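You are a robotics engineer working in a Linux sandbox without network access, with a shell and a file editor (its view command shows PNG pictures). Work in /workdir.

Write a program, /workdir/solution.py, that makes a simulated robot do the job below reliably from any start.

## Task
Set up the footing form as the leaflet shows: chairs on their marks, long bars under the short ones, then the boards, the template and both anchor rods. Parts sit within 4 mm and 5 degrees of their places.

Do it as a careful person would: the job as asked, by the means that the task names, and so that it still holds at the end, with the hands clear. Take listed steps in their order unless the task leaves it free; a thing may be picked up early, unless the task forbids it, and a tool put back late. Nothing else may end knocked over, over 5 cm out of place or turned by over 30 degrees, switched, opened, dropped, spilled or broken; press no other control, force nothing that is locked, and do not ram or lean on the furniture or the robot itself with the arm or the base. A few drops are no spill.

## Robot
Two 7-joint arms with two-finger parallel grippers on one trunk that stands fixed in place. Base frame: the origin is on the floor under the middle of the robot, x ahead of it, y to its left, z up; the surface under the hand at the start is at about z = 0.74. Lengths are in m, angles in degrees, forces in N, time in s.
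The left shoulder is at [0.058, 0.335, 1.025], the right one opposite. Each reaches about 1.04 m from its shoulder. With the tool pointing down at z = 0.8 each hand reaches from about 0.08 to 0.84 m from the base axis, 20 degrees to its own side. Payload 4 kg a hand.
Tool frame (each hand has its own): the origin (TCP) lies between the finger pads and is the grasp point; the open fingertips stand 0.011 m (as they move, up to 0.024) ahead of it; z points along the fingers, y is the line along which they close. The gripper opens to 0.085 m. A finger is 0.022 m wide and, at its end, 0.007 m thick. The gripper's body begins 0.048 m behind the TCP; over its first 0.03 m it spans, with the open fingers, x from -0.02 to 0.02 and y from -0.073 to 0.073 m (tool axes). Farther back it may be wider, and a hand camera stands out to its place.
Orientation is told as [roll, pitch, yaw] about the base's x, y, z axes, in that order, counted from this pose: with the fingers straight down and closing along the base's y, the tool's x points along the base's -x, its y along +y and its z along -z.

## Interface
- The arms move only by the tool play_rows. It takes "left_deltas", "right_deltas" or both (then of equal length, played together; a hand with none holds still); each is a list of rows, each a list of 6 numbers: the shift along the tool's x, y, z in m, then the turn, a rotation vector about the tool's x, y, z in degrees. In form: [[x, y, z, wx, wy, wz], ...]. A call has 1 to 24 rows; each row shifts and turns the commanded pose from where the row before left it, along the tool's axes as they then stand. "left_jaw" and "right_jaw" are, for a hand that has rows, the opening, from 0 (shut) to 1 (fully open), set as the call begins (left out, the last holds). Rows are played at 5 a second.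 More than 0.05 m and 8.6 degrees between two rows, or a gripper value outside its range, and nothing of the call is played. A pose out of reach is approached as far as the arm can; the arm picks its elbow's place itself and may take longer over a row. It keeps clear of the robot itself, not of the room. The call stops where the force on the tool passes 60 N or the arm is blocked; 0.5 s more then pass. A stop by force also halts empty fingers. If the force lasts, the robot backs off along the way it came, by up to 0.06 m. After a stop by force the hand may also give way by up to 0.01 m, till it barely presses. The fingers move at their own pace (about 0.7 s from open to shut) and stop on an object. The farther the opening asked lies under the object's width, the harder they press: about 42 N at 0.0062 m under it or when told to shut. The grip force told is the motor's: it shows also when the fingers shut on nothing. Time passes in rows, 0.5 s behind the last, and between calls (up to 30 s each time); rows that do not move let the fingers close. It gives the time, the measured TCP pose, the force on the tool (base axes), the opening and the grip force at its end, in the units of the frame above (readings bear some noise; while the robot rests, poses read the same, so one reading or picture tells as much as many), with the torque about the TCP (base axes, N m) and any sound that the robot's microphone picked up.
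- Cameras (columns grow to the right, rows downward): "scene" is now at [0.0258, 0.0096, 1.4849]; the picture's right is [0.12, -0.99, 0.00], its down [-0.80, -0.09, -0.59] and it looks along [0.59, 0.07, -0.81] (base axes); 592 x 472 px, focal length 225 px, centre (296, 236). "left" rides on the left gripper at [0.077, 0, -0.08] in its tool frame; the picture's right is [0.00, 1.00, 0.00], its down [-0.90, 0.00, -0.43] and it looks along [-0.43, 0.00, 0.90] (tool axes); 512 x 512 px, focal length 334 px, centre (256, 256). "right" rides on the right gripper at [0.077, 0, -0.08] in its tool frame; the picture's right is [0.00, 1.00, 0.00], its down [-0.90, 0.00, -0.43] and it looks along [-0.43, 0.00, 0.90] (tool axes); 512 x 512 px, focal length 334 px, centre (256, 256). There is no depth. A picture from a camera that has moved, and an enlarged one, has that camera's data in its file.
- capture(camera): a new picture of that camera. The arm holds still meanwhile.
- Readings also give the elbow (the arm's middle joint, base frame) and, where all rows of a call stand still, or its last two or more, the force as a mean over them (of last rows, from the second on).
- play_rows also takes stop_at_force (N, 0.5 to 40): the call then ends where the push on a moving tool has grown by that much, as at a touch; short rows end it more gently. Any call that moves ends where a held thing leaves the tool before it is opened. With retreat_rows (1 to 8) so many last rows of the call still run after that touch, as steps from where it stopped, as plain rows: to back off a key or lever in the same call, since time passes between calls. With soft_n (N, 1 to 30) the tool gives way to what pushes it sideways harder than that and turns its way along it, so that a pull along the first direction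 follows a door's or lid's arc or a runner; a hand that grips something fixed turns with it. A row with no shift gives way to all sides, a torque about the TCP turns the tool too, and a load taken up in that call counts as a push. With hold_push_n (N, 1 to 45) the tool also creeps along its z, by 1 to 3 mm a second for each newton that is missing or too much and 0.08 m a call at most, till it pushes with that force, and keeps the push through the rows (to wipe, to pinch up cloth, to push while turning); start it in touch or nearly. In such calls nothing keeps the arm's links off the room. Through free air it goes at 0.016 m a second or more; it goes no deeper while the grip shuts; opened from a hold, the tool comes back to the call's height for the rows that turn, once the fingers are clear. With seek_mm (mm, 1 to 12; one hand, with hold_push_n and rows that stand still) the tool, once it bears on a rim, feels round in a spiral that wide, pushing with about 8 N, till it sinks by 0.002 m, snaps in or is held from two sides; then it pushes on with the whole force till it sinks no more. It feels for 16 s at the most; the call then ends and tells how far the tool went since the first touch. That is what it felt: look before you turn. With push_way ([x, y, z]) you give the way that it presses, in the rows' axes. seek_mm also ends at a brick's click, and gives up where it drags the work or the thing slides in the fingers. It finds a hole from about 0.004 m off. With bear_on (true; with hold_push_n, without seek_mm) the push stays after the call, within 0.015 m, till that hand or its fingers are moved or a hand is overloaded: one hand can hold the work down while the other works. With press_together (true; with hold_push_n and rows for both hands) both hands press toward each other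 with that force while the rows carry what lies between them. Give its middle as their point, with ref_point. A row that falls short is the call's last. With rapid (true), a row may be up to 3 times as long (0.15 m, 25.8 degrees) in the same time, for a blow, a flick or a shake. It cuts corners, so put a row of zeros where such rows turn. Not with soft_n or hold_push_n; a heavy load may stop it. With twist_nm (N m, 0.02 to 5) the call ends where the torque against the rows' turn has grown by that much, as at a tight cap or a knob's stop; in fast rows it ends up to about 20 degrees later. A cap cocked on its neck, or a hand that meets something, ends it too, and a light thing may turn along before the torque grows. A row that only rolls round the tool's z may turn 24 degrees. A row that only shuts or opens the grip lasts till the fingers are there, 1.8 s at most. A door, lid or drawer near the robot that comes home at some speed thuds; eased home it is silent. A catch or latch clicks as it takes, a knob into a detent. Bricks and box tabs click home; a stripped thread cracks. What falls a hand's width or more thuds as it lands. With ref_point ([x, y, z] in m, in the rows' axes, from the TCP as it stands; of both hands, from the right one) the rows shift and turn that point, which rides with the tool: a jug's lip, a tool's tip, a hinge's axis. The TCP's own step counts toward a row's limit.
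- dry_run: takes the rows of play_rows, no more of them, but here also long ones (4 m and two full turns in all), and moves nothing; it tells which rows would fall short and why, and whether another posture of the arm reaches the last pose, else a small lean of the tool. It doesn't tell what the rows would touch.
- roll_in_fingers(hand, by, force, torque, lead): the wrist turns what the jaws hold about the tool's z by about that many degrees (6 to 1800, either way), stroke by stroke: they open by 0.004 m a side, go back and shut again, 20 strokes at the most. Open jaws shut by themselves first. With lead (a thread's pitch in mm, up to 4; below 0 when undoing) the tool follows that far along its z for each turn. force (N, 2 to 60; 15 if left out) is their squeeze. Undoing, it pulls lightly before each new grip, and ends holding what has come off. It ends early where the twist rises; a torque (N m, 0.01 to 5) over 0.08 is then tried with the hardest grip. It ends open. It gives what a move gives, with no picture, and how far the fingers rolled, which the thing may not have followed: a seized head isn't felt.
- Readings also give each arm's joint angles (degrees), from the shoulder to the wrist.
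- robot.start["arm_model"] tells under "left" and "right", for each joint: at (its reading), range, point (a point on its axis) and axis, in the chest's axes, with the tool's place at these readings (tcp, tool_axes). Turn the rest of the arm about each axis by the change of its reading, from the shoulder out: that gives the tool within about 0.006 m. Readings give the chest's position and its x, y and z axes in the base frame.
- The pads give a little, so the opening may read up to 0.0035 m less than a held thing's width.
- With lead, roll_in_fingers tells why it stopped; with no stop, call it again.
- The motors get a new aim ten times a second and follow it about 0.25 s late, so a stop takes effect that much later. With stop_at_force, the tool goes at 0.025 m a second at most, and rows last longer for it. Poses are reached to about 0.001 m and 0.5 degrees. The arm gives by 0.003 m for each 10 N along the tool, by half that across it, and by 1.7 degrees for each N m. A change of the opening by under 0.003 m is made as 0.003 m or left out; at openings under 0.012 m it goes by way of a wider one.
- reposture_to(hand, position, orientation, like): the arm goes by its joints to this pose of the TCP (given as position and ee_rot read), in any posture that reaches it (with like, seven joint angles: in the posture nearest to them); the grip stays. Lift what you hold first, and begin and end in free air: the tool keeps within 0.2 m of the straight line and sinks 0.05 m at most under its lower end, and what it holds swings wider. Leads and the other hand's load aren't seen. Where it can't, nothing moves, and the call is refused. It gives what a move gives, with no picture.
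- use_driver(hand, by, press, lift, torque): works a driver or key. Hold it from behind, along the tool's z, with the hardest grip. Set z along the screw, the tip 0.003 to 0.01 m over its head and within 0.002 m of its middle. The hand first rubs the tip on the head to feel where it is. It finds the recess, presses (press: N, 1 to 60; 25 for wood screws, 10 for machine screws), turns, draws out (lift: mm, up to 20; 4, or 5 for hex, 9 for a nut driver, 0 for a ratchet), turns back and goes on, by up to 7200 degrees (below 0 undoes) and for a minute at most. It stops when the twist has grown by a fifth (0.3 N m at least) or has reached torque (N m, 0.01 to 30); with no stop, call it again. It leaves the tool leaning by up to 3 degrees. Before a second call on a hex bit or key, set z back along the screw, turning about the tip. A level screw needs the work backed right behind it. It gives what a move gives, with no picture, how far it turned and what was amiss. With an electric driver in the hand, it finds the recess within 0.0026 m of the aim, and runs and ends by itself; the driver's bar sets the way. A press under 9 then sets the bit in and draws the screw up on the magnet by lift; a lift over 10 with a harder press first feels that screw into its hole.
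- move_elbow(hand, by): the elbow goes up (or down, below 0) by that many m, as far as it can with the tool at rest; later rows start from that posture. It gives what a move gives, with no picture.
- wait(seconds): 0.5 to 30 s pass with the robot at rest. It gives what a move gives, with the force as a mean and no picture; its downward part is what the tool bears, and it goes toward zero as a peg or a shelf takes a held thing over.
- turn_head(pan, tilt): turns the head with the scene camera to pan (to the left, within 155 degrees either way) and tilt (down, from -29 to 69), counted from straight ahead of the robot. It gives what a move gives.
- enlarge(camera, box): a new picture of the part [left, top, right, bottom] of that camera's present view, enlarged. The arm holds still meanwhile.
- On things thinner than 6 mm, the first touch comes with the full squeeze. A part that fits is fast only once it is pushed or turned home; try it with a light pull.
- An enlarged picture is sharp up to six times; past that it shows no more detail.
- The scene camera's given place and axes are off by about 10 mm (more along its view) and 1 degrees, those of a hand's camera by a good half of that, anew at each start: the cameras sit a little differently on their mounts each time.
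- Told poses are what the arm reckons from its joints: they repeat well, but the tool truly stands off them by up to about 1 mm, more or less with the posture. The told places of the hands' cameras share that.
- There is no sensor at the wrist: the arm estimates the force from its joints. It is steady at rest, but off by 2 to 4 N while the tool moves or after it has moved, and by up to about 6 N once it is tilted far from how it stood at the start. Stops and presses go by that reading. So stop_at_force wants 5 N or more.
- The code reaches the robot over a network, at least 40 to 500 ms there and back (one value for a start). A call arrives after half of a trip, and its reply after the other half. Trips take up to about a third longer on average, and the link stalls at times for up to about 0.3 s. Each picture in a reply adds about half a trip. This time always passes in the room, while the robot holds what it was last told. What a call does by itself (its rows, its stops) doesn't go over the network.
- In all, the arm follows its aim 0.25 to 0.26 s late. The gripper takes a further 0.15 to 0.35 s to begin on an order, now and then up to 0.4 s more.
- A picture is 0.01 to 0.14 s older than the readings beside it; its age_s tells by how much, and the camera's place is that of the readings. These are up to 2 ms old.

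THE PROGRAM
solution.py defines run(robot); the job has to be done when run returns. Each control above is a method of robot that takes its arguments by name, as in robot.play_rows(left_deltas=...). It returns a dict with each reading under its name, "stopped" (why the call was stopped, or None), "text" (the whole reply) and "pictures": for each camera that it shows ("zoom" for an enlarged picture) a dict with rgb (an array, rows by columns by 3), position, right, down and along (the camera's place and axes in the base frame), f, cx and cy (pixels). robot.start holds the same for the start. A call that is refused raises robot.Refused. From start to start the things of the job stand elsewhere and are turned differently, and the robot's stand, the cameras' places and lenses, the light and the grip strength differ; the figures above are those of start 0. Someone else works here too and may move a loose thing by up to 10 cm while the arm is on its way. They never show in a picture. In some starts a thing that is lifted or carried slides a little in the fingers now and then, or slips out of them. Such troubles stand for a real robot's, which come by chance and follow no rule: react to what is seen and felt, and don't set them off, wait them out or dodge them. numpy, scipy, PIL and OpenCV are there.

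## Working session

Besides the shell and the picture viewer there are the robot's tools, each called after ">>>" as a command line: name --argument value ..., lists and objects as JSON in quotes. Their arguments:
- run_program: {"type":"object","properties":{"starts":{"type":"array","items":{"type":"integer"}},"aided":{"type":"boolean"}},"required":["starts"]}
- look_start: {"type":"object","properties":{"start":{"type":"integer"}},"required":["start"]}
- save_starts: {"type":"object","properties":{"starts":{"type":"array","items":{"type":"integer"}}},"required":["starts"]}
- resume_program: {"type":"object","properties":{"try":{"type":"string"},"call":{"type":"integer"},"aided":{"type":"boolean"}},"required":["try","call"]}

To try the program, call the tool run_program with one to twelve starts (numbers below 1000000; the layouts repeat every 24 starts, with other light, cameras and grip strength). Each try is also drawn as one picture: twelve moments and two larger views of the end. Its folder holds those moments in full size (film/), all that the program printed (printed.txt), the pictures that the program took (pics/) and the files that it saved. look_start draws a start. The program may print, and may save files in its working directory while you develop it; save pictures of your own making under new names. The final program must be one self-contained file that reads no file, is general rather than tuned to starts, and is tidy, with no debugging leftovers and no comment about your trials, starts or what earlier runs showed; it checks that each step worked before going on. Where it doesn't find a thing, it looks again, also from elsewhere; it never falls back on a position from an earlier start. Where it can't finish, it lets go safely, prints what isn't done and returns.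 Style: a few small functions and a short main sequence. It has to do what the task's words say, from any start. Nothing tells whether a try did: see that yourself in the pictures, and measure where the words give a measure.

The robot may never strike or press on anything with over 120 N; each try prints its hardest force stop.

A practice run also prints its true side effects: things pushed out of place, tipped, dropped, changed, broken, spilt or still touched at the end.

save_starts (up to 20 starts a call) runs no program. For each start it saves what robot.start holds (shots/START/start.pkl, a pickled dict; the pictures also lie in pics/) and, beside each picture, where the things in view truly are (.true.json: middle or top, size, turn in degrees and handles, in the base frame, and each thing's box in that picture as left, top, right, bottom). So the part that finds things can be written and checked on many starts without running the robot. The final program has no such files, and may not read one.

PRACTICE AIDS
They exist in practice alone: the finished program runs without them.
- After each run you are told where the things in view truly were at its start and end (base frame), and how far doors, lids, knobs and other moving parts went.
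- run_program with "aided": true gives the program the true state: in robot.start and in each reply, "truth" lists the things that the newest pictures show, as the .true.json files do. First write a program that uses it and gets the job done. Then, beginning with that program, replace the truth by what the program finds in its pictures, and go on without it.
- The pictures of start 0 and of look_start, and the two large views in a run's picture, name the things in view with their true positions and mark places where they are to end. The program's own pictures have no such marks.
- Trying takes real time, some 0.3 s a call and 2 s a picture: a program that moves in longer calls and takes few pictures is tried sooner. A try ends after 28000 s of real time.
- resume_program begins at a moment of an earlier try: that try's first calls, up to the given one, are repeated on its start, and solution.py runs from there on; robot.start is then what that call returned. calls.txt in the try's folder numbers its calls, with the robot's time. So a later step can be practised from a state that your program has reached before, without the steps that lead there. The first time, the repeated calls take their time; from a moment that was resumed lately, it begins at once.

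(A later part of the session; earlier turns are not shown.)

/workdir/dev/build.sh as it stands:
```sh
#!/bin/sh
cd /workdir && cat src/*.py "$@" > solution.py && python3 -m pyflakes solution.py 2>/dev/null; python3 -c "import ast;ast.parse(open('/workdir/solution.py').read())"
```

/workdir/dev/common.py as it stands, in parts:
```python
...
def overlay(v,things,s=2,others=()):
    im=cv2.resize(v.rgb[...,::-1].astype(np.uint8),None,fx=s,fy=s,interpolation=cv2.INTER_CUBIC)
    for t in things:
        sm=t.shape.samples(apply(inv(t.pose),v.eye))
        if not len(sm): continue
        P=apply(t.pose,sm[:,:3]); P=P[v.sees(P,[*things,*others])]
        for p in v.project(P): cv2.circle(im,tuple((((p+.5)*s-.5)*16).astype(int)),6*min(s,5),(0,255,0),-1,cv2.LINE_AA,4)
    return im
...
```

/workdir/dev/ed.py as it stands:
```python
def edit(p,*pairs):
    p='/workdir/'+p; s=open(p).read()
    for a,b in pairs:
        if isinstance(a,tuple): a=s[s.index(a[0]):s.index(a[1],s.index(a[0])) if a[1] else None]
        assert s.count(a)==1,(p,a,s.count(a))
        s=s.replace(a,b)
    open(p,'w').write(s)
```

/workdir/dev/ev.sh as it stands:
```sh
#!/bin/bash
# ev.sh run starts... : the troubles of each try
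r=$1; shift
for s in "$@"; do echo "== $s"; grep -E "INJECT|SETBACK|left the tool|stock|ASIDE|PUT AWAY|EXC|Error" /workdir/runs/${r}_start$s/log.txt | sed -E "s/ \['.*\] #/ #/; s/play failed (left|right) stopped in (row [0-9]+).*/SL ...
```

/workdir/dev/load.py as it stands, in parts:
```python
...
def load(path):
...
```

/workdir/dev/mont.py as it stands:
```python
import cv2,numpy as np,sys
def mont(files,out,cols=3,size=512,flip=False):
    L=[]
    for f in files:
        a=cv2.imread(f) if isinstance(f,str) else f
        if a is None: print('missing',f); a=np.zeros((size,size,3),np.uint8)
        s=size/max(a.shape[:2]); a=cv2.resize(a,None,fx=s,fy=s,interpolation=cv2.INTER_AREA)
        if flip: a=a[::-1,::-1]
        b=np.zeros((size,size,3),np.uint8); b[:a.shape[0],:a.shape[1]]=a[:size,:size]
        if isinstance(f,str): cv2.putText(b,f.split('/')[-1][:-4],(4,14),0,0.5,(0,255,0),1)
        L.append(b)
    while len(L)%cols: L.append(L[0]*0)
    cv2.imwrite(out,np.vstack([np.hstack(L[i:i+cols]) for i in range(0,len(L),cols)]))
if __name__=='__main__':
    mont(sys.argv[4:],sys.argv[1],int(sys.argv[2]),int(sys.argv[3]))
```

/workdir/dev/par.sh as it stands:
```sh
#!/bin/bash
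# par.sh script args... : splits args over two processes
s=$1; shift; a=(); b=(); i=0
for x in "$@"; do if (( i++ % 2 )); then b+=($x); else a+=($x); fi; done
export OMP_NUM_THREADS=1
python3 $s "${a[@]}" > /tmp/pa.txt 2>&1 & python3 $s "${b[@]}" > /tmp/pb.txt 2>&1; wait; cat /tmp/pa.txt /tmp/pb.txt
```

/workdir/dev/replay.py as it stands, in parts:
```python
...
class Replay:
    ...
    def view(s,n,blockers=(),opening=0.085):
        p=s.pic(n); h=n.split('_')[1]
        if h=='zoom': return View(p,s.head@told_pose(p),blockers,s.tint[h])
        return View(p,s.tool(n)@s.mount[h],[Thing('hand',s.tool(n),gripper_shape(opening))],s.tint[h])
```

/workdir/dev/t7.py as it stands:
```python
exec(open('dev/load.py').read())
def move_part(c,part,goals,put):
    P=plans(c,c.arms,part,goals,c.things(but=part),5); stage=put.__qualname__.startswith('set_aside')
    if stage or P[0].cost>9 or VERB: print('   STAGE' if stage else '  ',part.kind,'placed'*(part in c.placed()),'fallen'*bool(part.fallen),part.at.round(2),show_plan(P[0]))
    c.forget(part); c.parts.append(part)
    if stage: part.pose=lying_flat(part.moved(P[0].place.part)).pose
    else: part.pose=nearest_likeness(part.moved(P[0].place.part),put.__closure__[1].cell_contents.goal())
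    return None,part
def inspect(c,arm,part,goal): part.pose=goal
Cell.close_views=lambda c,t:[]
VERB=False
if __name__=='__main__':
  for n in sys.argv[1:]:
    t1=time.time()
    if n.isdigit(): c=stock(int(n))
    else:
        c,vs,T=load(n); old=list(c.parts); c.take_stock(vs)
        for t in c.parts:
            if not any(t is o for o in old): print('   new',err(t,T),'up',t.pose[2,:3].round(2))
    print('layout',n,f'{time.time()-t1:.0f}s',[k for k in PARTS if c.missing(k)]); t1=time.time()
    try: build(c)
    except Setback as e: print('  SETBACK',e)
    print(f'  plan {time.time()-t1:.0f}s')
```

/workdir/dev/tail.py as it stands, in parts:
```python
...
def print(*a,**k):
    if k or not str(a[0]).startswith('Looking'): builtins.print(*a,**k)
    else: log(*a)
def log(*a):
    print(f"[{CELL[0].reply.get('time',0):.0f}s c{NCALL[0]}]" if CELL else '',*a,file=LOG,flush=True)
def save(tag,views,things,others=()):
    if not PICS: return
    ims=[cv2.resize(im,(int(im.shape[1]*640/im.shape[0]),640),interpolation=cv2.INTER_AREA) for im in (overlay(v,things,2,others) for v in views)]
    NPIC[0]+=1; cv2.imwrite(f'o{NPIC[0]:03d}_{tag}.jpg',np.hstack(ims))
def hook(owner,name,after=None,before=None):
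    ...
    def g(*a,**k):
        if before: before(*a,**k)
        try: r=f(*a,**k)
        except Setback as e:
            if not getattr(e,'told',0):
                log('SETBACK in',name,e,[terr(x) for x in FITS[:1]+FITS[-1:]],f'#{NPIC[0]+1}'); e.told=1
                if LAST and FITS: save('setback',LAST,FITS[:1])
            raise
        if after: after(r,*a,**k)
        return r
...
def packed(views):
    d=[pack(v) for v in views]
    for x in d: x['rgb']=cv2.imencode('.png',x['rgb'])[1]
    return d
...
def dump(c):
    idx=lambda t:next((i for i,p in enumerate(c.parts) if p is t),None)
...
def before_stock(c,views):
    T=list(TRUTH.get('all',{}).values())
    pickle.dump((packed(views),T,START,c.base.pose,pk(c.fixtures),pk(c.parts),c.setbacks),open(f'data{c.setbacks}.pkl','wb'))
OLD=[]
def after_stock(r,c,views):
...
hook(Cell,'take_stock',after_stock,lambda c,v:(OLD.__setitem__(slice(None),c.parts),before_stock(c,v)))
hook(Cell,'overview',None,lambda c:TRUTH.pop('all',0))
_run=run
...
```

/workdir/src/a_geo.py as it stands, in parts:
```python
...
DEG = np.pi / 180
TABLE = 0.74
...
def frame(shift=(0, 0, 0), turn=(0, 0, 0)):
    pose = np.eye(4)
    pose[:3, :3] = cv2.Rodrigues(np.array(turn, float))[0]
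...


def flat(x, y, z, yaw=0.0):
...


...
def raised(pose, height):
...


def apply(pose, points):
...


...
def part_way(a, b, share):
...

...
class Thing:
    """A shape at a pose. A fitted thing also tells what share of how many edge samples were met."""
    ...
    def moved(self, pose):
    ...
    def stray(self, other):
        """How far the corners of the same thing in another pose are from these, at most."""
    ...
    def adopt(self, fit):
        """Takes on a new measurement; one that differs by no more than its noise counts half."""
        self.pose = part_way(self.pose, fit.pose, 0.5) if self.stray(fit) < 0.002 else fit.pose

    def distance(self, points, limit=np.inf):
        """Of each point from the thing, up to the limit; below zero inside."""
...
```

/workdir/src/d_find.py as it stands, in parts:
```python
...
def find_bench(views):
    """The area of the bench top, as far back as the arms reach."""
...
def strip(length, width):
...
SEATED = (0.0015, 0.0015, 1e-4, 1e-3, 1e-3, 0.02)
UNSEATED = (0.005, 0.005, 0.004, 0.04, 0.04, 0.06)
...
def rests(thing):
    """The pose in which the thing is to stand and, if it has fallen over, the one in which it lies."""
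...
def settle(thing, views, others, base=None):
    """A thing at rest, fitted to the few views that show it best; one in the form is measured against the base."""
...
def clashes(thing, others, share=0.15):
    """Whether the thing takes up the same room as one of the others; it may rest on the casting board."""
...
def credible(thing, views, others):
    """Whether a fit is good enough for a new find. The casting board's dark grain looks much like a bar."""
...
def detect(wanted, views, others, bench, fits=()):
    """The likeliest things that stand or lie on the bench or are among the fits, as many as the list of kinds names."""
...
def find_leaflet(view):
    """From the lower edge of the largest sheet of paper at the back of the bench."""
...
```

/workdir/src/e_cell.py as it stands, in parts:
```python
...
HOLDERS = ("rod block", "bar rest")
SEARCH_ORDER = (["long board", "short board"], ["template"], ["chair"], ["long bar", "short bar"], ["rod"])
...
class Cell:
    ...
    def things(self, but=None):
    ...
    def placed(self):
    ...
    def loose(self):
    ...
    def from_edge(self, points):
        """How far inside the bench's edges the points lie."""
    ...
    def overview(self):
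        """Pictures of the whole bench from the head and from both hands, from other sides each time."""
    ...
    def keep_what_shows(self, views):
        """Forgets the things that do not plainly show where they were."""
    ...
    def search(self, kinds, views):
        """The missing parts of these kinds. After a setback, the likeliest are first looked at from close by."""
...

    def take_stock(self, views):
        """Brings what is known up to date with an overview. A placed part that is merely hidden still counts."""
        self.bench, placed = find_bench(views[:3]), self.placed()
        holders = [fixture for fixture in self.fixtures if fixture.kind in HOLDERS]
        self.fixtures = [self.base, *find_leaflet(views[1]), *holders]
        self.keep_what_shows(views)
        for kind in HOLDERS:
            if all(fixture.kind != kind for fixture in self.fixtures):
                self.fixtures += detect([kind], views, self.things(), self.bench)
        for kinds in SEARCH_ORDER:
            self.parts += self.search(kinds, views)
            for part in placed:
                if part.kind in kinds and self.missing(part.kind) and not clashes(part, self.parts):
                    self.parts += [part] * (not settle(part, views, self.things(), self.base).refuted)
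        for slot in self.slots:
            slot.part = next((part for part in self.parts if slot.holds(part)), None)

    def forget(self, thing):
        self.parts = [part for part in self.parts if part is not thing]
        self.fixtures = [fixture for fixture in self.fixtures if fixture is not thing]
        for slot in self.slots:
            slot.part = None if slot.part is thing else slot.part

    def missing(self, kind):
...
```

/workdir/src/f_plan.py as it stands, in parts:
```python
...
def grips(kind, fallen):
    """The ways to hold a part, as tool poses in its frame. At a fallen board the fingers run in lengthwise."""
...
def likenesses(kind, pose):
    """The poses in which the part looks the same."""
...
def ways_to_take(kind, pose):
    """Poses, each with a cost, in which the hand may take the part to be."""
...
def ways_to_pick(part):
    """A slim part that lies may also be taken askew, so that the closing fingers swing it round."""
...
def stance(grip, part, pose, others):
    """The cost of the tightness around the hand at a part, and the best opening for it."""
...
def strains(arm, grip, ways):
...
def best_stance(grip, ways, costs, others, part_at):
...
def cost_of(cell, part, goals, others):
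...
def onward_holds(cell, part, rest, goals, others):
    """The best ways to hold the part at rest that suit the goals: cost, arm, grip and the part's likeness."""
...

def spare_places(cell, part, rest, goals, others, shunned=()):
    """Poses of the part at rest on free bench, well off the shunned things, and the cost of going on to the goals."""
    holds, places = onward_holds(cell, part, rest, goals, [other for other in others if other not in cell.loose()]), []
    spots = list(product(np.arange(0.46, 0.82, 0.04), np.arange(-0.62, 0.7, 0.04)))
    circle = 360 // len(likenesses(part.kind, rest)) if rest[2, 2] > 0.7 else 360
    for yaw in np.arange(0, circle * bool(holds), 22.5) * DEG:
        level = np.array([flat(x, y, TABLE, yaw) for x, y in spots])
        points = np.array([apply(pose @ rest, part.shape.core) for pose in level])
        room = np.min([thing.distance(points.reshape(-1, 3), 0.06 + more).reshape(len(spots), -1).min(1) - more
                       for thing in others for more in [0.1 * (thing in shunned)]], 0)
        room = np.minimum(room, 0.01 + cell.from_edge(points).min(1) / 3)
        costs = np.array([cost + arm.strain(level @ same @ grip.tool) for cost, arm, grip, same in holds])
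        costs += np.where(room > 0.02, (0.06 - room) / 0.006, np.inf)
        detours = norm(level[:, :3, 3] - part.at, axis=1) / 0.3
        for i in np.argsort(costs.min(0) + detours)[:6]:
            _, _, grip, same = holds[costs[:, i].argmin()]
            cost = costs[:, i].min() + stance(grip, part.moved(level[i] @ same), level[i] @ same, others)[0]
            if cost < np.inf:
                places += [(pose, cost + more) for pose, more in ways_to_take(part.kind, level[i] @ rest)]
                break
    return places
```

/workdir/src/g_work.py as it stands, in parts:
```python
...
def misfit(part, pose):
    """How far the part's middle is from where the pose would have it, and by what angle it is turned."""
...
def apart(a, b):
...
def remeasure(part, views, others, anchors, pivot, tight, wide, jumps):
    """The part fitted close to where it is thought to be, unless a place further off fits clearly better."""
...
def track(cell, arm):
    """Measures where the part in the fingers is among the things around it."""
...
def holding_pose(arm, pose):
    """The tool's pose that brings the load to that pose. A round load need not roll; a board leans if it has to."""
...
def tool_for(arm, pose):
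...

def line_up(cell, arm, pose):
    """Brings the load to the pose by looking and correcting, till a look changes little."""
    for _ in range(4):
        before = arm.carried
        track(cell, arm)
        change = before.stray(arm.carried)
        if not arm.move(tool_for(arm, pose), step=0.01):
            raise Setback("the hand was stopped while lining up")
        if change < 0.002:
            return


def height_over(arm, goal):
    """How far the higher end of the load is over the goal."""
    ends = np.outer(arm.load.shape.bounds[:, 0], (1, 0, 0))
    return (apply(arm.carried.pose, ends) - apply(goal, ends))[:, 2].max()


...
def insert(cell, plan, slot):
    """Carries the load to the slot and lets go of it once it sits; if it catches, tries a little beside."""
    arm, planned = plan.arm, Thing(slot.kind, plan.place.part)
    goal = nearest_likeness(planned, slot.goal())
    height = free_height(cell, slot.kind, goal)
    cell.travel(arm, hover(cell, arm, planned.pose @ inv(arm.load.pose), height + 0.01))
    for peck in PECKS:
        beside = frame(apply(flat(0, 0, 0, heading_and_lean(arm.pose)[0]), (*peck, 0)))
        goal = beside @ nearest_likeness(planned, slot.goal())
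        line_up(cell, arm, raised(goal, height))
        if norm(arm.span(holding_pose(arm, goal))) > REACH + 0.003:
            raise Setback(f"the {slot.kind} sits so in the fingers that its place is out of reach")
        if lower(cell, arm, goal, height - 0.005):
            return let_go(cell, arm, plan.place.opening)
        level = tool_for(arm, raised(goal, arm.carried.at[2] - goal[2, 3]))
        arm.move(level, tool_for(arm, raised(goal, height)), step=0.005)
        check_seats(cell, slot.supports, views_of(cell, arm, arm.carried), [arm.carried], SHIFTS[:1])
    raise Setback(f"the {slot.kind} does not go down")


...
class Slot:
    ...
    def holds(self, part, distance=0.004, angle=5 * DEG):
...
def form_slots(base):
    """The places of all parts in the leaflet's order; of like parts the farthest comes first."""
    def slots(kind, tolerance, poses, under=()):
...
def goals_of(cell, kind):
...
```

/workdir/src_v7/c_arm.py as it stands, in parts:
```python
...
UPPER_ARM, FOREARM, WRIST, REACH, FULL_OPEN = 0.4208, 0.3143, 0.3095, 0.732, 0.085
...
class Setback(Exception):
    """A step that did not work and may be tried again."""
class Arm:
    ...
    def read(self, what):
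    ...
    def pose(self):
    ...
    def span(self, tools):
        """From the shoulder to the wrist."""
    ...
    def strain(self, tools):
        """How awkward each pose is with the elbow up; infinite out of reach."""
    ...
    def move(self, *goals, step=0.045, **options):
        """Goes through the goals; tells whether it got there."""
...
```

```bash
cd /workdir; cat > /tmp/e4.py <<'EOF'
exec(open('dev/ed.py').read())
edit('src/g_work.py',
(('def line_up','def height_over'),'''def line_up(cell, arm, goal, height):
    """Brings the load that high over the goal by looking and correcting, till a look changes little."""
    for _ in range(4):
        before = arm.carried
        track(cell, arm)
        change = before.stray(arm.carried)
        if norm(arm.span(holding_pose(arm, goal))) > REACH + 0.003:
            raise Setback(f"the {arm.load.kind} sits so in the fingers that its place is out of reach")
        if not arm.move(tool_for(arm, raised(goal, height)), step=0.01):
            raise Setback("the hand was stopped while lining up")
        if change < 0.002:
            return


'''),
('''        line_up(cell, arm, raised(goal, height))
        if norm(arm.span(holding_pose(arm, goal))) > REACH + 0.003:
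            raise Setback(f"the {slot.kind} sits so in the fingers that its place is out of reach")
''','''        line_up(cell, arm, goal, height)
'''))
EOF
python3 /tmp/e4.py; ls runs/024_start137/pics | grep png | sort -n | sed 's/.png//; s/_//; s/eft\|ight\|oom//' | tr '\n' ' ' | cut -c 700-2600
```

```text
30z 641l 642z 650l 653l 655l 658l 662l 666l 672r 675r 677r 679r 681r 684r 688r 692z 693z 694z 698l 701l 704l 709l 712l 715l 722l 726l 737l 746l 749l 762l 772l 776l 789l 800r 804r 816r 828l 831l 834l 837l 841l 844l 850r 853r 855r 857r 859r 862r 866r 870z 871z 872z 875l 878l 882l 889l 892l 904l 905z 907l 908z 917l 918z 925r 929r 941r 942z 944r 945z 954r 955z 963l 966l 977l 978z 980l 981z 983l 984z 996l 997z 1001l 1004l 1015l 1016z 1027l 1028z 1035l 1038l 1040l 1043l 1045l 1048l 1054r 1057r 1059r 1061r 1064r 1067r 1070r 1074z 1075z 1076z 1080l 1083l 1093l 1094z 1102l 1103z 1107l 1111l 1123l 1124z 1126l 1127z 1136l 1137z 1141l 1145l 1157l 1158z 1169l 1170z 
```

```bash
cd /workdir; ls runs/024_start137/pics | grep png | sort -n | sed 's/.png//; s/_//; s/eft\|ight\|oom//' | tr '\n' ' ' | cut -c 540-705; python3 dev/mont.py /tmp/m.jpg 4 390 runs/024_start137/pics/{630_zoom,641_left,642_zoom,693_zoom,722_left,726_left,772_left,871_zoom,1016_zoom,1027_left,1028_zoom,1075_zoom}.png
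```

```text
44z 454r 455z 459r 463r 475r 483r 488r 502r 513l 516l 529l 530z 539l 540z 544l 548l 560l 561z 570l 571z 575l 578l 592l 593z 595l 596z 608l 609z 613l 616l 629l 630z 64
```

View /tmp/m.jpg

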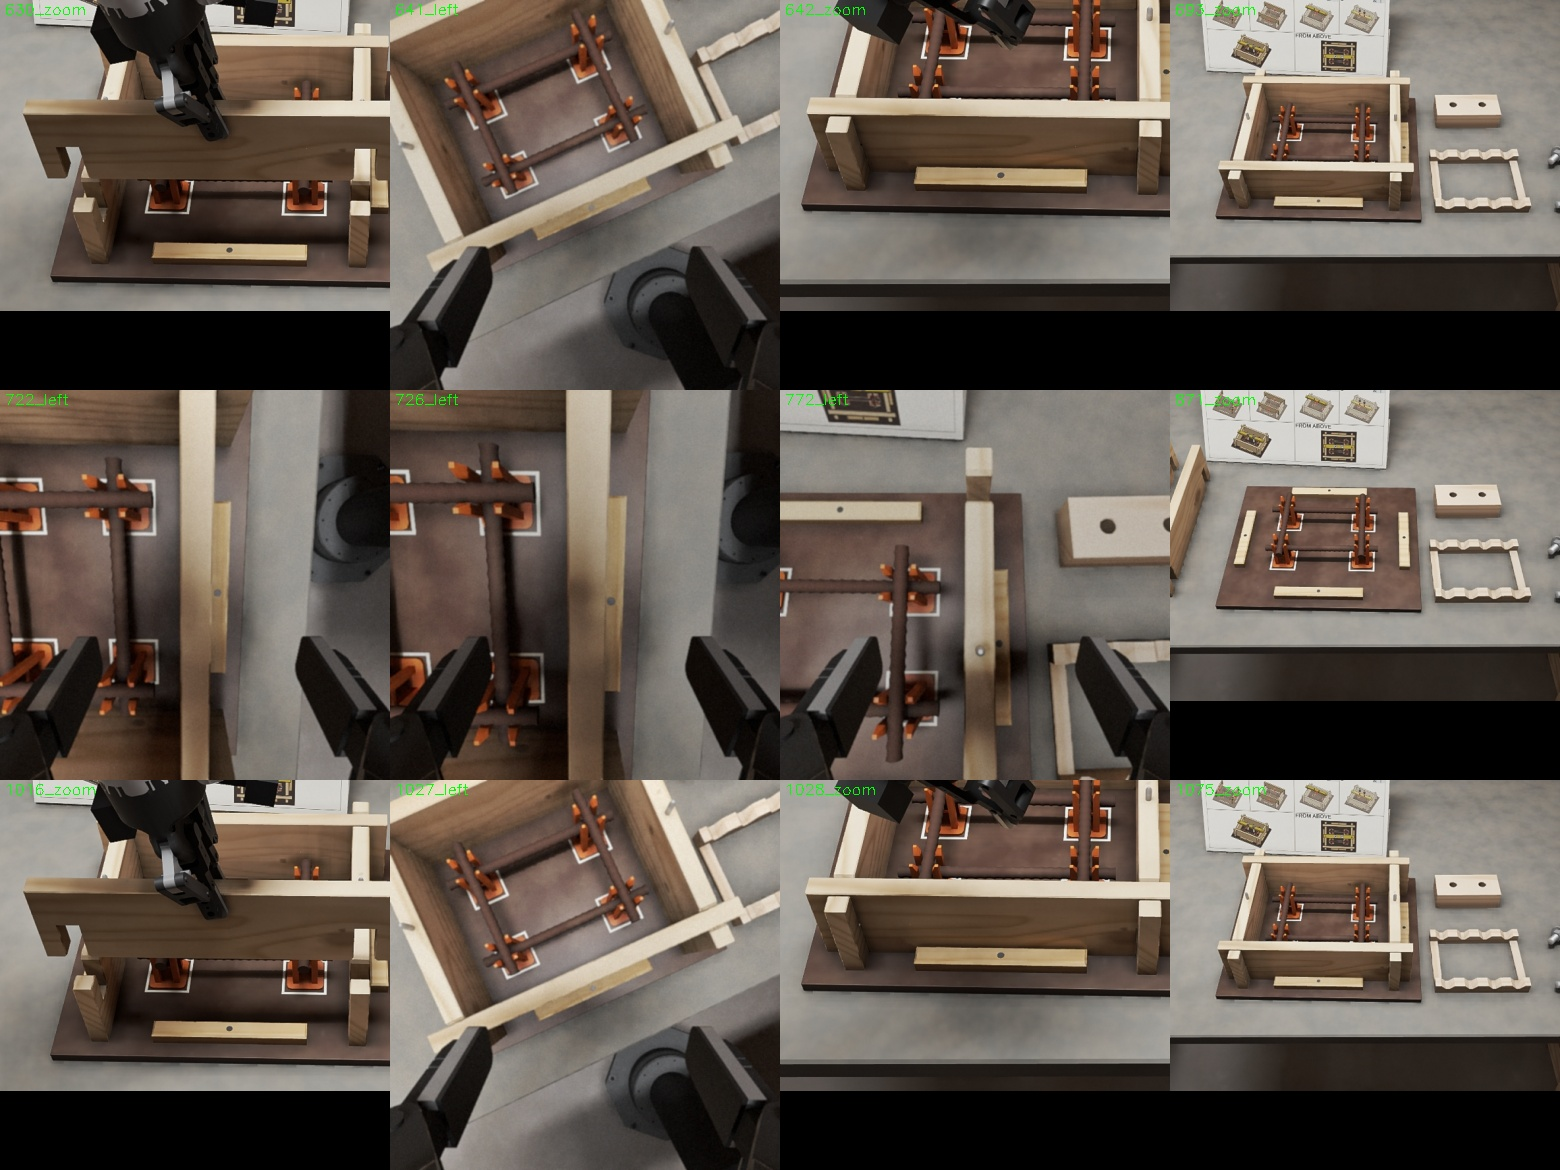

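```bash
cd /workdir; cat > /tmp/a.py <<'EOF'
exec(open('dev/replay.py').read())
R=Replay('runs/024_start137'); base=Thing('casting board',R.base); slots=form_slots(R.base); print(R.base[:3,3],R.offset['left'][:3,3])
def show(tag,f,s): print(tag,s.kind,s.pose[:3,3].round(3),((f.middle-Thing(s.kind,s.pose).middle)*1000).round(1),f'{misfit(f,s.pose)[1]/DEG:.1f} s{f.share:.2f}/{f.count}')
ims=[]
for a,b,n in (('454_right','455_zoom',8),('539_left','540_zoom',9),('570_left','571_zoom',10),('608_left','609_zoom',11),('641_left','642_zoom',12),('1027_left','1028_zoom',12)):
    hv=R.view(a); V=[hv,R.view(b,hv.blockers)]; placed=[Thing(s.kind,s.pose) for s in slots[:n]]; F=[]
    for s,p in list(zip(slots,placed))[4:8]:
        f=remeasure(p,V,[base]+[q for q in placed if q is not p],[base],frame(p.middle),SEATED,UNSEATED,()); show(a,f,s); F.append(f)
ims=[cv2.resize(overlay(v,F,3,placed[:4]+placed[8:]),(780,780)) for v in V]
names=[n for n in R.names if 650<=int(n.split('_')[0])<=694]; V=[R.view(n) for n in names]
for s,p in list(zip(slots,placed))[:8]:
    o=[base]+[q for q in placed if q is not p]; show('overview',settle(p,V,o,base),s)
    if 'bar' in s.kind: show('   free',settle(p,V,o),s)
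cv2.imwrite('/tmp/m.jpg',np.hstack(ims))
EOF
python3 /tmp/a.py
```

```text
[0.65936319 0.09645208 0.752     ] [-8.80499674e-04 -1.13165378e-03 -7.30349128e-05]
454_right long bar [0.709 0.096 0.788] [-0.7  0.7 -0. ] 0.7 s0.94/185
454_right long bar [0.609 0.097 0.788] [ 0.4 -0.9 -0. ] 0.3 s0.81/179
454_right short bar [0.66  0.171 0.801] [ 2.  -0.8 -0. ] 0.0 s0.78/180
454_right short bar [0.658 0.021 0.801] [ 0.2  0.1 -0. ] 0.7 s0.71/184
539_left long bar [0.709 0.096 0.788] [-0.5  0.9 -0. ] 0.6 s0.77/139
539_left long bar [0.609 0.097 0.788] [ 0.6 -0.8 -0. ] 0.3 s0.59/135
539_left short bar [0.66  0.171 0.801] [ 2.2 -0.7 -0. ] 0.1 s0.67/184
539_left short bar [0.658 0.021 0.801] [ 0.2  0.3 -0. ] 0.2 s0.00/6
570_left long bar [0.709 0.096 0.788] [-0.6  0.7 -0. ] 0.8 s0.84/156
570_left long bar [0.609 0.097 0.788] [ 0.5 -0.7 -0. ] 0.3 s0.82/132
570_left short bar [0.66  0.171 0.801] [-0.  -0.5 -0. ] 0.3 s0.73/12
570_left short bar [0.658 0.021 0.801] [ 0.3  0.3 -0. ] 0.7 s0.72/184
608_left long bar [0.709 0.096 0.788] [-0.8  0.8 -0. ] 0.8 s0.56/191
608_left long bar [0.609 0.097 0.788] [ 0.2 -0.7  0. ] 0.3 s0.65/178
608_left short bar [0.66  0.171 0.801] [ 1.7  0.2 -0. ] 0.0 s0.48/179
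608_left short bar [0.658 0.021 0.801] [ 0.4  0.5 -0. ] 0.6 s0.58/173
641_left long bar [0.709 0.096 0.788] [-0.5  0.7 -0. ] 0.8 s0.36/131
641_left long bar [0.609 0.097 0.788] [ 0.2 -0.7 -0. ] 0.3 s0.73/191
641_left short bar [0.66  0.171 0.801] [4.  0.3 0. ] 0.1 s0.59/130
641_left short bar [0.658 0.021 0.801] [ 0.5  0.4 -0. ] 0.5 s0.45/155
1027_left long bar [0.709 0.096 0.788] [-0.4  0.7 -0. ] 0.8 s0.42/131
1027_left long bar [0.609 0.097 0.788] [ 0.  -0.7 -0. ] 0.3 s0.63/194
1027_left short bar [0.66  0.171 0.801] [ 3.7  0.2 -0. ] 0.2 s0.66/130
1027_left short bar [0.658 0.021 0.801] [ 0.5  0.7 -0. ] 0.5 s0.49/159
overview chair [0.71  0.171 0.752] [ 0.2 -0.5 -0. ] 0.0 s0.85/348
overview chair [0.708 0.021 0.752] [-0.9  0.5 -0. ] 0.4 s0.85/354
overview chair [0.61  0.172 0.752] [ 0.  -0.2 -0.1] 0.3 s0.86/274
overview chair [0.608 0.022 0.752] [ 0.9 -0.7 -0. ] 0.3 s0.87/217
overview long bar [0.709 0.096 0.788] [-0.6  1.   0. ] 0.7 s0.52/364
   free long bar [0.709 0.096 0.788] [-0.4  1.3  2. ] 0.8 s0.46/373
overview long bar [0.609 0.097 0.788] [ 0.4 -0.5 -0. ] 0.3 s0.66/362
   free long bar [0.609 0.097 0.788] [-0.2 -0.5 -5.1] 0.4 s0.64/317
overview short bar [0.66  0.171 0.801] [0.4 0.4 0. ] 0.2 s0.45/349
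   free short bar [0.66  0.171 0.801] [ 0.7  0.3 -1.6] 1.3 s0.52/340
overview short bar [0.658 0.021 0.801] [0.4 0.5 0. ] 0.5 s0.59/322
   free short bar [0.658 0.021 0.801] [0.5 0.2 0.7] 2.7 s0.59/322
```

View /tmp/m.jpg

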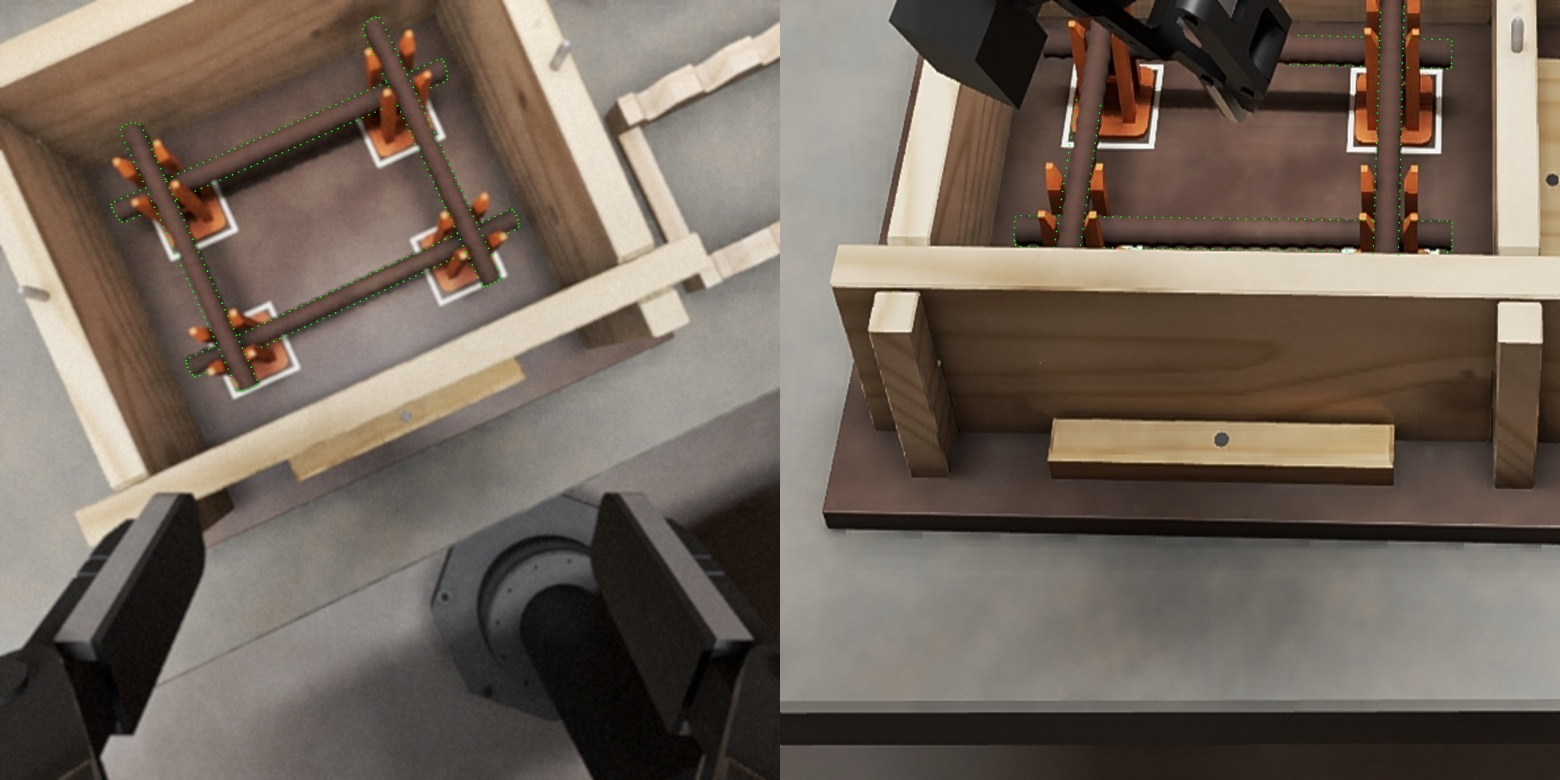

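```bash
cd /workdir; cat > /tmp/e5.py <<'EOF'
exec(open('dev/ed.py').read())
edit('src/a_geo.py',
('''        self.pose = part_way(self.pose, fit.pose, 0.5) if self.stray(fit) < 0.002 else fit.pose
''','''        noise = 0.002 if fit.share > 0.7 else 0.004
        self.pose = part_way(self.pose, fit.pose, 0.5) if self.stray(fit) < noise else fit.pose
'''))
edit('src/e_cell.py',
(('    def take_stock','    def forget'),'''    def take_on(self, found, seats, views):
        """Adds new finds, unless a part in one of the seats fits about as well; one that sat there may be hidden."""
        worths = {part: part.share for part in found}
        for slot, former in seats:
            part = former or Thing(slot.kind, slot.pose)
            others = self.things() + [new for new in found if not clashes(new, [part])]
            fit = settle(part, views, others, self.base)
            if former and not fit.refuted:
                worths[former] = max(fit.share, 0.5) + 0.15
            elif credible(fit, views, others):
                worths[fit] = fit.share + 0.1
        for part in sorted(worths, key=worths.get, reverse=True):
            if self.missing(part.kind) and not clashes(part, self.parts):
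                self.parts.append(part)

    def take_stock(self, views):
        """Brings what is known up to date with an overview."""
        self.bench, seats = find_bench(views[:3]), [(slot, slot.part) for slot in self.slots if self.setbacks]
        holders = [fixture for fixture in self.fixtures if fixture.kind in HOLDERS]
        self.fixtures = [self.base, *find_leaflet(views[1]), *holders]
        self.keep_what_shows(views)
        for kind in HOLDERS:
            if all(fixture.kind != kind for fixture in self.fixtures):
                self.fixtures += detect([kind], views, self.things(), self.bench)
        for kinds in SEARCH_ORDER:
            open_seats = [(slot, former) for slot, former in seats if slot.kind in kinds and not slot.part]
            self.take_on(self.search(kinds, views), open_seats, views)
        for slot in self.slots:
            slot.part = next((part for part in self.parts if slot.holds(part)), None)

'''))
EOF
python3 /tmp/e5.py; python3 - <<'EOF'
import re,glob,numpy as np
for f in sorted(glob.glob('/workdir/runs/01[89]_*/log.txt')+glob.glob('/workdir/runs/02[0-3]_*/log.txt')):
    for l in open(f):
        if 'FINAL 15' in l: print(f[14:26],l.split('FINAL 15')[1].strip().replace("'",''))
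EOF
```

```text
019_start100 [(np.float64(1.9), short bar), (np.float64(1.7), rod), (np.float64(1.6), chair)]
019_start104 [(np.float64(2.9), long board), (np.float64(2.2), short bar), (np.float64(2.0), short board)]
019_start114 [(np.float64(2.3), short bar), (np.float64(2.1), long board), (np.float64(1.3), rod)]
019_start117 [(np.float64(2.2), long board), (np.float64(2.0), short board), (np.float64(1.3), rod)]
019_start119 [(np.float64(2.2), chair), (np.float64(2.0), short bar), (np.float64(1.5), long board)]
019_start96/ [(np.float64(2.2), long board), (np.float64(2.0), template), (np.float64(2.0), rod)]
019_start98/ [(np.float64(2.2), template), (np.float64(2.0), long bar), (np.float64(1.9), rod)]
022_start101 [(np.float64(2.3), chair), (np.float64(2.0), short board), (np.float64(1.8), chair)]
022_start103 [(np.float64(1.6), short bar), (np.float64(1.5), chair), (np.float64(1.4), rod)]
022_start105 [(np.float64(3.0), chair), (np.float64(2.1), rod), (np.float64(1.8), short bar)]
022_start107 [(np.float64(1.4), rod), (np.float64(1.3), long bar), (np.float64(1.2), rod)]
022_start108 [(np.float64(2.1), short bar), (np.float64(1.7), short board), (np.float64(1.6), short board)]
022_start112 [(np.float64(1.8), short bar), (np.float64(1.8), long board), (np.float64(1.7), long bar)]
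022_start113 [(np.float64(2.0), short bar), (np.float64(1.8), chair), (np.float64(1.7), short bar)]
022_start115 [(np.float64(1.6), short bar), (np.float64(1.6), rod), (np.float64(1.5), chair)]
022_start116 [(np.float64(1.8), rod), (np.float64(1.7), chair), (np.float64(1.5), long bar)]
022_start118 [(np.float64(2.2), chair), (np.float64(1.6), rod), (np.float64(1.6), long bar)]
023_start120 [(1.4, short bar), (1.4, chair), (1.3, rod)]
023_start121 [(2.9, short board), (2.2, rod), (2.2, long board)]
023_start122 [(1.9, rod), (1.9, long board), (1.6, short board)]
023_start124 [(2.4, long board), (2.2, short bar), (1.9, rod)]
023_start125 [(1.8, long board), (1.6, rod), (1.5, short bar)]
023_start127 [(1.8, short board), (1.7, short bar), (1.7, long board)]
023_start128 [(2.0, long bar), (1.9, chair), (1.7, long bar)]
023_start131 [(2.0, short bar), (1.9, long bar), (1.4, template)]
```

```bash
cd /workdir; cat dev/inject.py; python3 - <<'EOF'
exec(open('dev/ed.py').read())
edit('dev/tail.py',
('''    T=list(TRUTH.get('all',{}).values())
    pickle.dump((packed(views),T,START,c.base.pose,pk(c.fixtures),pk(c.parts),c.setbacks),open(f'data{c.setbacks}.pkl','wb'))
''','''    TRUTH['state']=(pk(c.fixtures),pk(c.parts),c.setbacks)
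'''),
('''    T=list(TRUTH.get('all',{}).values())
    log('stock\'''','''    T=list(TRUTH.get('all',{}).values())
    pickle.dump((packed(views),T,START,c.base.pose,*TRUTH['state']),open(f'data{c.setbacks}.pkl','wb'))
    log('stock\''''),
("save('setback',LAST,FITS[:1])","save('setback',LAST,FITS[-1:])"),
("hook(Cell,'overview'","hook(Cell,'calibrate',lambda r,c:log('calibrated',[(a.offset[:3,3]*1000).round(1).tolist() for a in c.arms]))\nhook(Cell,'overview'"),
)
EOF
time timeout 500 dev/par.sh dev/t7.py runs/023_start125/data2.pkl runs/023_start124/data2.pkl runs/023_start121/data1.pkl runs/023_start122/data2.pkl 2>&1 | grep -v "STAGE rod"| cut -c1-200
```

```text
# ---- dev: practise recovery by opening the fingers during a carry
import random
RATE,MOST=0.25,4; DROP=[None,0]; CH=random.Random()
def arm_drop(c,part,plan):
    DROP[0]=CH.randint(3,24) if DROP[1]<MOST and CH.random()<RATE*{'chair':.7,'rod':.8}.get(part.kind,1) else None
hook(G,'pick_up',None,arm_drop)
_play=Arm.play
def play(arm,rows,aim,**k):
    if DROP[0] is None or not arm.load or k: return _play(arm,rows,aim,**k)
    if DROP[0]>=len(rows):
        DROP[0]-=len(rows); return _play(arm,rows,aim,**k)
    n,key,jaw=DROP[0],f'{arm.name}_deltas',f'{arm.name}_jaw'; DROP[0]=None; DROP[1]+=1
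    if n: arm.robot.play_rows(**{key:rows[:n]})
    arm.robot.play_rows(**{key:(rows[n:n+3]+[[0.]*6]*3)[:3],jaw:min((arm.plan.grip.width+0.012)/FULL_OPEN,1)})
    arm.cell.reply=arm.robot.play_rows(**{key:[[0.]*6]*2,jaw:arm.asked/FULL_OPEN}); arm.aim=arm.told()
    log('INJECT',arm.load.kind,arm.carried.middle.round(3),'open',arm.read('opening'))
    return False
Arm.play=play
hook(G,'track',None,lambda c,arm:DROP.__setitem__(0,None))
hook(G,'look_closely',None,lambda *a:DROP.__setitem__(0,None))
hook(G,'empty_hand',None,lambda c,arm:DROP.__setitem__(0,None))
   new long bar [1.4 0.6 1.2] dy0.2 s0.71/426 up [ 0. -0.  1.]
layout runs/023_start125/data2.pkl 38s []
  plan 25s
layout runs/023_start121/data1.pkl 4s []
  plan 2s
   new chair [ 2.4  1.2 -3.7] dy-5.1 s0.70/500 up [-0.08  0.99 -0.13]
layout runs/023_start124/data2.pkl 24s []
  SETBACK there is no way to move the chair
  plan 13s
layout runs/023_start122/data2.pkl 3s []
  plan 3s
real	1m9.668s
user	1m48.869s
sys	0m0.748s
```

```bash
cd /workdir; W=170 dev/ev.sh 023 124 | head -14; cat > /tmp/a.py <<'EOF'
exec(open('dev/t7.py').read().split("if __name__")[0])
c,vs,T=load('runs/023_start124/data2.pkl'); c.take_stock(vs)
pickle.dump(([(t.kind,t.pose) for t in c.fixtures],[(t.kind,t.pose) for t in c.parts],c.bench),open('/tmp/c124.pkl','wb'))
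part=[p for p in c.parts if p.fallen][0]; print(part.middle,part.pose.round(2),c.bench)
print([(t.kind,round(apart(part,t),3)) for t in c.things(but=part) if apart(part,t)<0.12])
stages=[goals_of(c,part.kind)]
for rest in rests(part):
    stages.append(stages[-1] and spare_places(c,part,rest,stages[-1],c.things(but=part))); print(len(stages[-1]),[cost_of(c,part,stages[-1],o) for o in (c.things(but=part),c.fixtures,[c.base])])
EOF
python3 /tmp/a.py
```

```text
== 124
[c78] stock 14 4 placed 0 ['chair']
[c78] ! not all parts are to be seen #1
[c134] stock 15 4 placed 0 [] | NEW chair [ 0.3 1.5 -0. ] dy0.8 s0.89/455 at [ 0.505 -0.465 0.77 ] up [-0. 0. 1.]
[c183] INJECT chair [0.66 0.093 0.813] open 0.0233
[c242] stock 15 4 placed 1 [] | NEW chair [-0.1 0. -1.4] dy-4.6 s0.78/789 at [0.704 0.077 0.768] up [-0.08 0.99 -0.12]
[c242] ASIDE chair
[c266] ASIDE chair
[c287] INJECT chair [0.5 0.582 0.818] open 0.0233
[c345] stock 15 4 placed 1 [] | NEW chair [-0.6 0.7 -9. ] dy-1.8 s0.72/887 at [0.546 0.512 0.748] up [-0.03 0.99 0.12]
[c345] ASIDE chair
[c373] ! the chair is not where it should be #18
[c420] stock 15 4 placed 1 []
[c439] INJECT chair [0.595 0.337 0.911] open 0.0233
[0.70636992 0.07823554 0.76528348] [[ 0.92  0.12  0.36  0.7 ]
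 [ 0.37 -0.09 -0.92  0.11]
 [-0.08  0.99 -0.13  0.77]
 [ 0.    0.    0.    1.  ]] (np.float64(0.4280000000000001), 1.06, np.float64(-0.6919999999999998), np.float64(0.7000000000000014))
[('casting board', np.float64(-0.003)), ('short board', np.float64(0.119)), ('chair', np.float64(0.089))]
16 [inf, inf, inf]
64 [inf, inf, inf]
```

```bash
cd /workdir; cat > /tmp/a.py <<'EOF'
exec(open('dev/t7.py').read().split("if __name__")[0])
c,vs,T=load('runs/023_start124/data2.pkl'); F,P,c.bench=pickle.load(open('/tmp/c124.pkl','rb'))
c.fixtures,c.parts=[[Thing(k,p) for k,p in L] for L in (F,P)]; c.base=c.fixtures[0]
part=[p for p in c.parts if p.fallen][0]
picks=ways_to_pick(part)
S=[goals_of(c,part.kind)]
for rest in rests(part): S.append(spare_places(c,part,rest,S[-1],c.things(but=part)))
print([ (p[:2,3].round(2).tolist(),round(k,1)) for p,k in S[1][::4]])
for arm in c.arms:
    n=0
    for g in grips('chair',True):
        p=best_stance(g,picks,strains(arm,g,picks),[c.base],lambda pose:part)
        if p.cost<np.inf:
            n+=1; q=[best_stance(g,s,strains(arm,g,s),[c.base],part.moved).cost for s in S[1:]]
            if n<6: print(arm.name,round(g.cost,1),round(p.cost,1),np.round(q,1))
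    print(arm.name,n)
EOF
python3 /tmp/a.py
```

```text
[([0.7, -0.46], np.float64(0.0)), ([0.7, -0.46], np.float64(0.0)), ([0.7, -0.46], np.float64(0.0)), ([0.7, -0.46], np.float64(0.0))]
right 0
left 9.4 6.7 [inf inf]
left 8.5 5.9 [inf inf]
left 6.5 2.6 [inf inf]
left 6.8 3.6 [inf inf]
left 7.2 4.7 [inf inf]
left 17
```

```bash
cd /workdir; cat > /tmp/e6.py <<'EOF'
exec(open('dev/ed.py').read())
edit('src/f_plan.py',
(('def spare_places',None),'''def roominess(cell, part, poses, others, shunned):
    """For each pose, the cost of how close the part comes to other things and to the bench's edges."""
    points = np.array([apply(pose, part.shape.core) for pose in poses])
    rooms = [thing.distance(points.reshape(-1, 3), 0.06 + more).reshape(len(poses), -1).min(1) - more
             for thing in others for more in [0.1 * (thing in shunned)]]
    room = np.min([*rooms, 0.01 + cell.from_edge(points).min(1) / 3], 0)
    return np.where(room > 0.02, (0.06 - room) / 0.006, np.inf)


def spare_places(cell, part, rest, goals, others, shunned=()):
    """Poses of the part at rest on free bench near either arm, each with the cost of going on to the goals."""
    holds, places = onward_holds(cell, part, rest, goals, [other for other in others if other not in cell.loose()]), []
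    spots = np.array(list(product(np.arange(0.46, 0.82, 0.04), np.arange(-0.62, 0.7, 0.04), [TABLE])))
    detours = [norm(spots - part.at, axis=1) / 0.3 + np.maximum(norm(spots - arm.shoulder, axis=1) - 0.7, 0) / 0.02
               for arm in cell.arms]
    circle = 360 // len(likenesses(part.kind, rest)) if rest[2, 2] > 0.7 else 360
    for yaw in np.arange(0, circle * bool(holds), 22.5) * DEG:
        level = np.array([flat(*spot, yaw) for spot in spots])
        costs = np.array([cost + arm.strain(level @ same @ grip.tool) for cost, arm, grip, same in holds])
        costs += roominess(cell, part, level @ rest, others, shunned)
        for detour in detours:
            for i in np.argsort(costs.min(0) + detour)[:6]:
                _, _, grip, same = holds[costs[:, i].argmin()]
                cost = costs[:, i].min() + stance(grip, part.moved(level[i] @ same), level[i] @ same, others)[0]
                if cost < np.inf:
                    places += [(pose, cost + more) for pose, more in ways_to_take(part.kind, level[i] @ rest)]
                    break
    return places
'''))
EOF
python3 /tmp/e6.py; python3 /tmp/a.py; time timeout 550 dev/par.sh dev/t7.py runs/023_start124/data2.pkl runs/023_start124/data3.pkl $(seq 0 23) 2>&1 | grep -v "^layout [0-9]" | awk '/plan/{s+=$2; next} /STAGE rod/{n++; next} {print} END{print n, s}' | cut -c1-160 | head -50
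```

```text
[([0.66, -0.46], np.float64(0.0)), ([0.62, 0.58], np.float64(2.6)), ([0.66, -0.46], np.float64(0.0)), ([0.58, 0.54], np.float64(3.0)), ([0.66, -0.46], np.float64(0.0)), ([0.62, 0.58], np.float64(3.0)), ([0.66, -0.46], np.float64(0.0)), ([0.62, 0.58], np.float64(2.9))]
right 0
left 9.4 6.7 [inf 8.5]
left 8.5 5.9 [inf 8.5]
left 6.5 2.6 [inf 8.1]
left 6.8 3.6 [inf 8.2]
left 7.2 4.7 [inf 8.4]
left 17
   new chair [ 2.4  1.2 -3.7] dy-5.1 s0.70/500 up [-0.08  0.99 -0.13]
layout runs/023_start124/data2.pkl 24s []
   STAGE chair  fallen [0.7  0.11 0.77] l 17.2 g[ 0. 30.] [c2.6 lean14 tw-51 L0.678 o35] [c8.1 lean13 tw74 L0.506 o45]
   STAGE chair  fallen [0.53 0.52 0.76] l 4.6 g[ 0. 41.] [c0.5 lean41 tw39 L0.679 o45] [c2.1 lean55 tw-18 L0.717 o45]
   short bar   [ 0.87 -0.45  0.75] r 12.9 g[-9. 20.] [c11.0 lean45 tw74 L0.722 o37] [c0.1 lean45 tw-45 L0.565 o31]
   long board   [0.71 0.32 0.74] l 23.0 g[-34.  95.] [c4.9 lean45 tw2 L0.400 o27] [c15.6 lean45 tw-83 L0.729 o37]
   short board   [0.73 0.17 0.74] r 26.5 g[-31.  86.] [c0.3 lean45 tw-49 L0.657 o31] [c24.8 lean46 tw88 L0.729 o37]
   long board   [0.67 0.29 0.74] l 25.7 g[-58.  96.] [c8.0 lean35 tw6 L0.383 o27] [c13.6 lean35 tw-83 L0.727 o37]
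   short board   [0.61 0.27 0.74] l 14.8 g[-33.  96.] [c1.0 lean35 tw5 L0.350 o37] [c11.7 lean35 tw-85 L0.728 o37]
   new chair [-1.6  0.8 -4.2] dy-3.0 s0.89/361 up [-0.04  1.   -0.07]
layout runs/023_start124/data3.pkl 10s []
   STAGE chair  fallen [0.52 0.53 0.76] l 12.3 g[ 0. 51.] [c3.9 lean39 tw136 L0.666 o39] [c3.1 lean55 tw65 L0.623 o45]
   short bar   [ 0.92 -0.52  0.75] r 23.2 g[-9. 20.] [c21.4 lean45 tw53 L0.729 o49] [c0.1 lean45 tw-41 L0.497 o31]
39 428
real	4m0.432s
user	7m37.302s
sys	0m0.560s
```

```bash
cd /workdir; grep -q MOST_SETBACKS dev/inject.py || echo "MOST_SETBACKS=16" >> dev/inject.py; cp -r src src_v8; dev/build.sh dev/common.py dev/tail.py dev/inject.py
```

```text
(no output)
```

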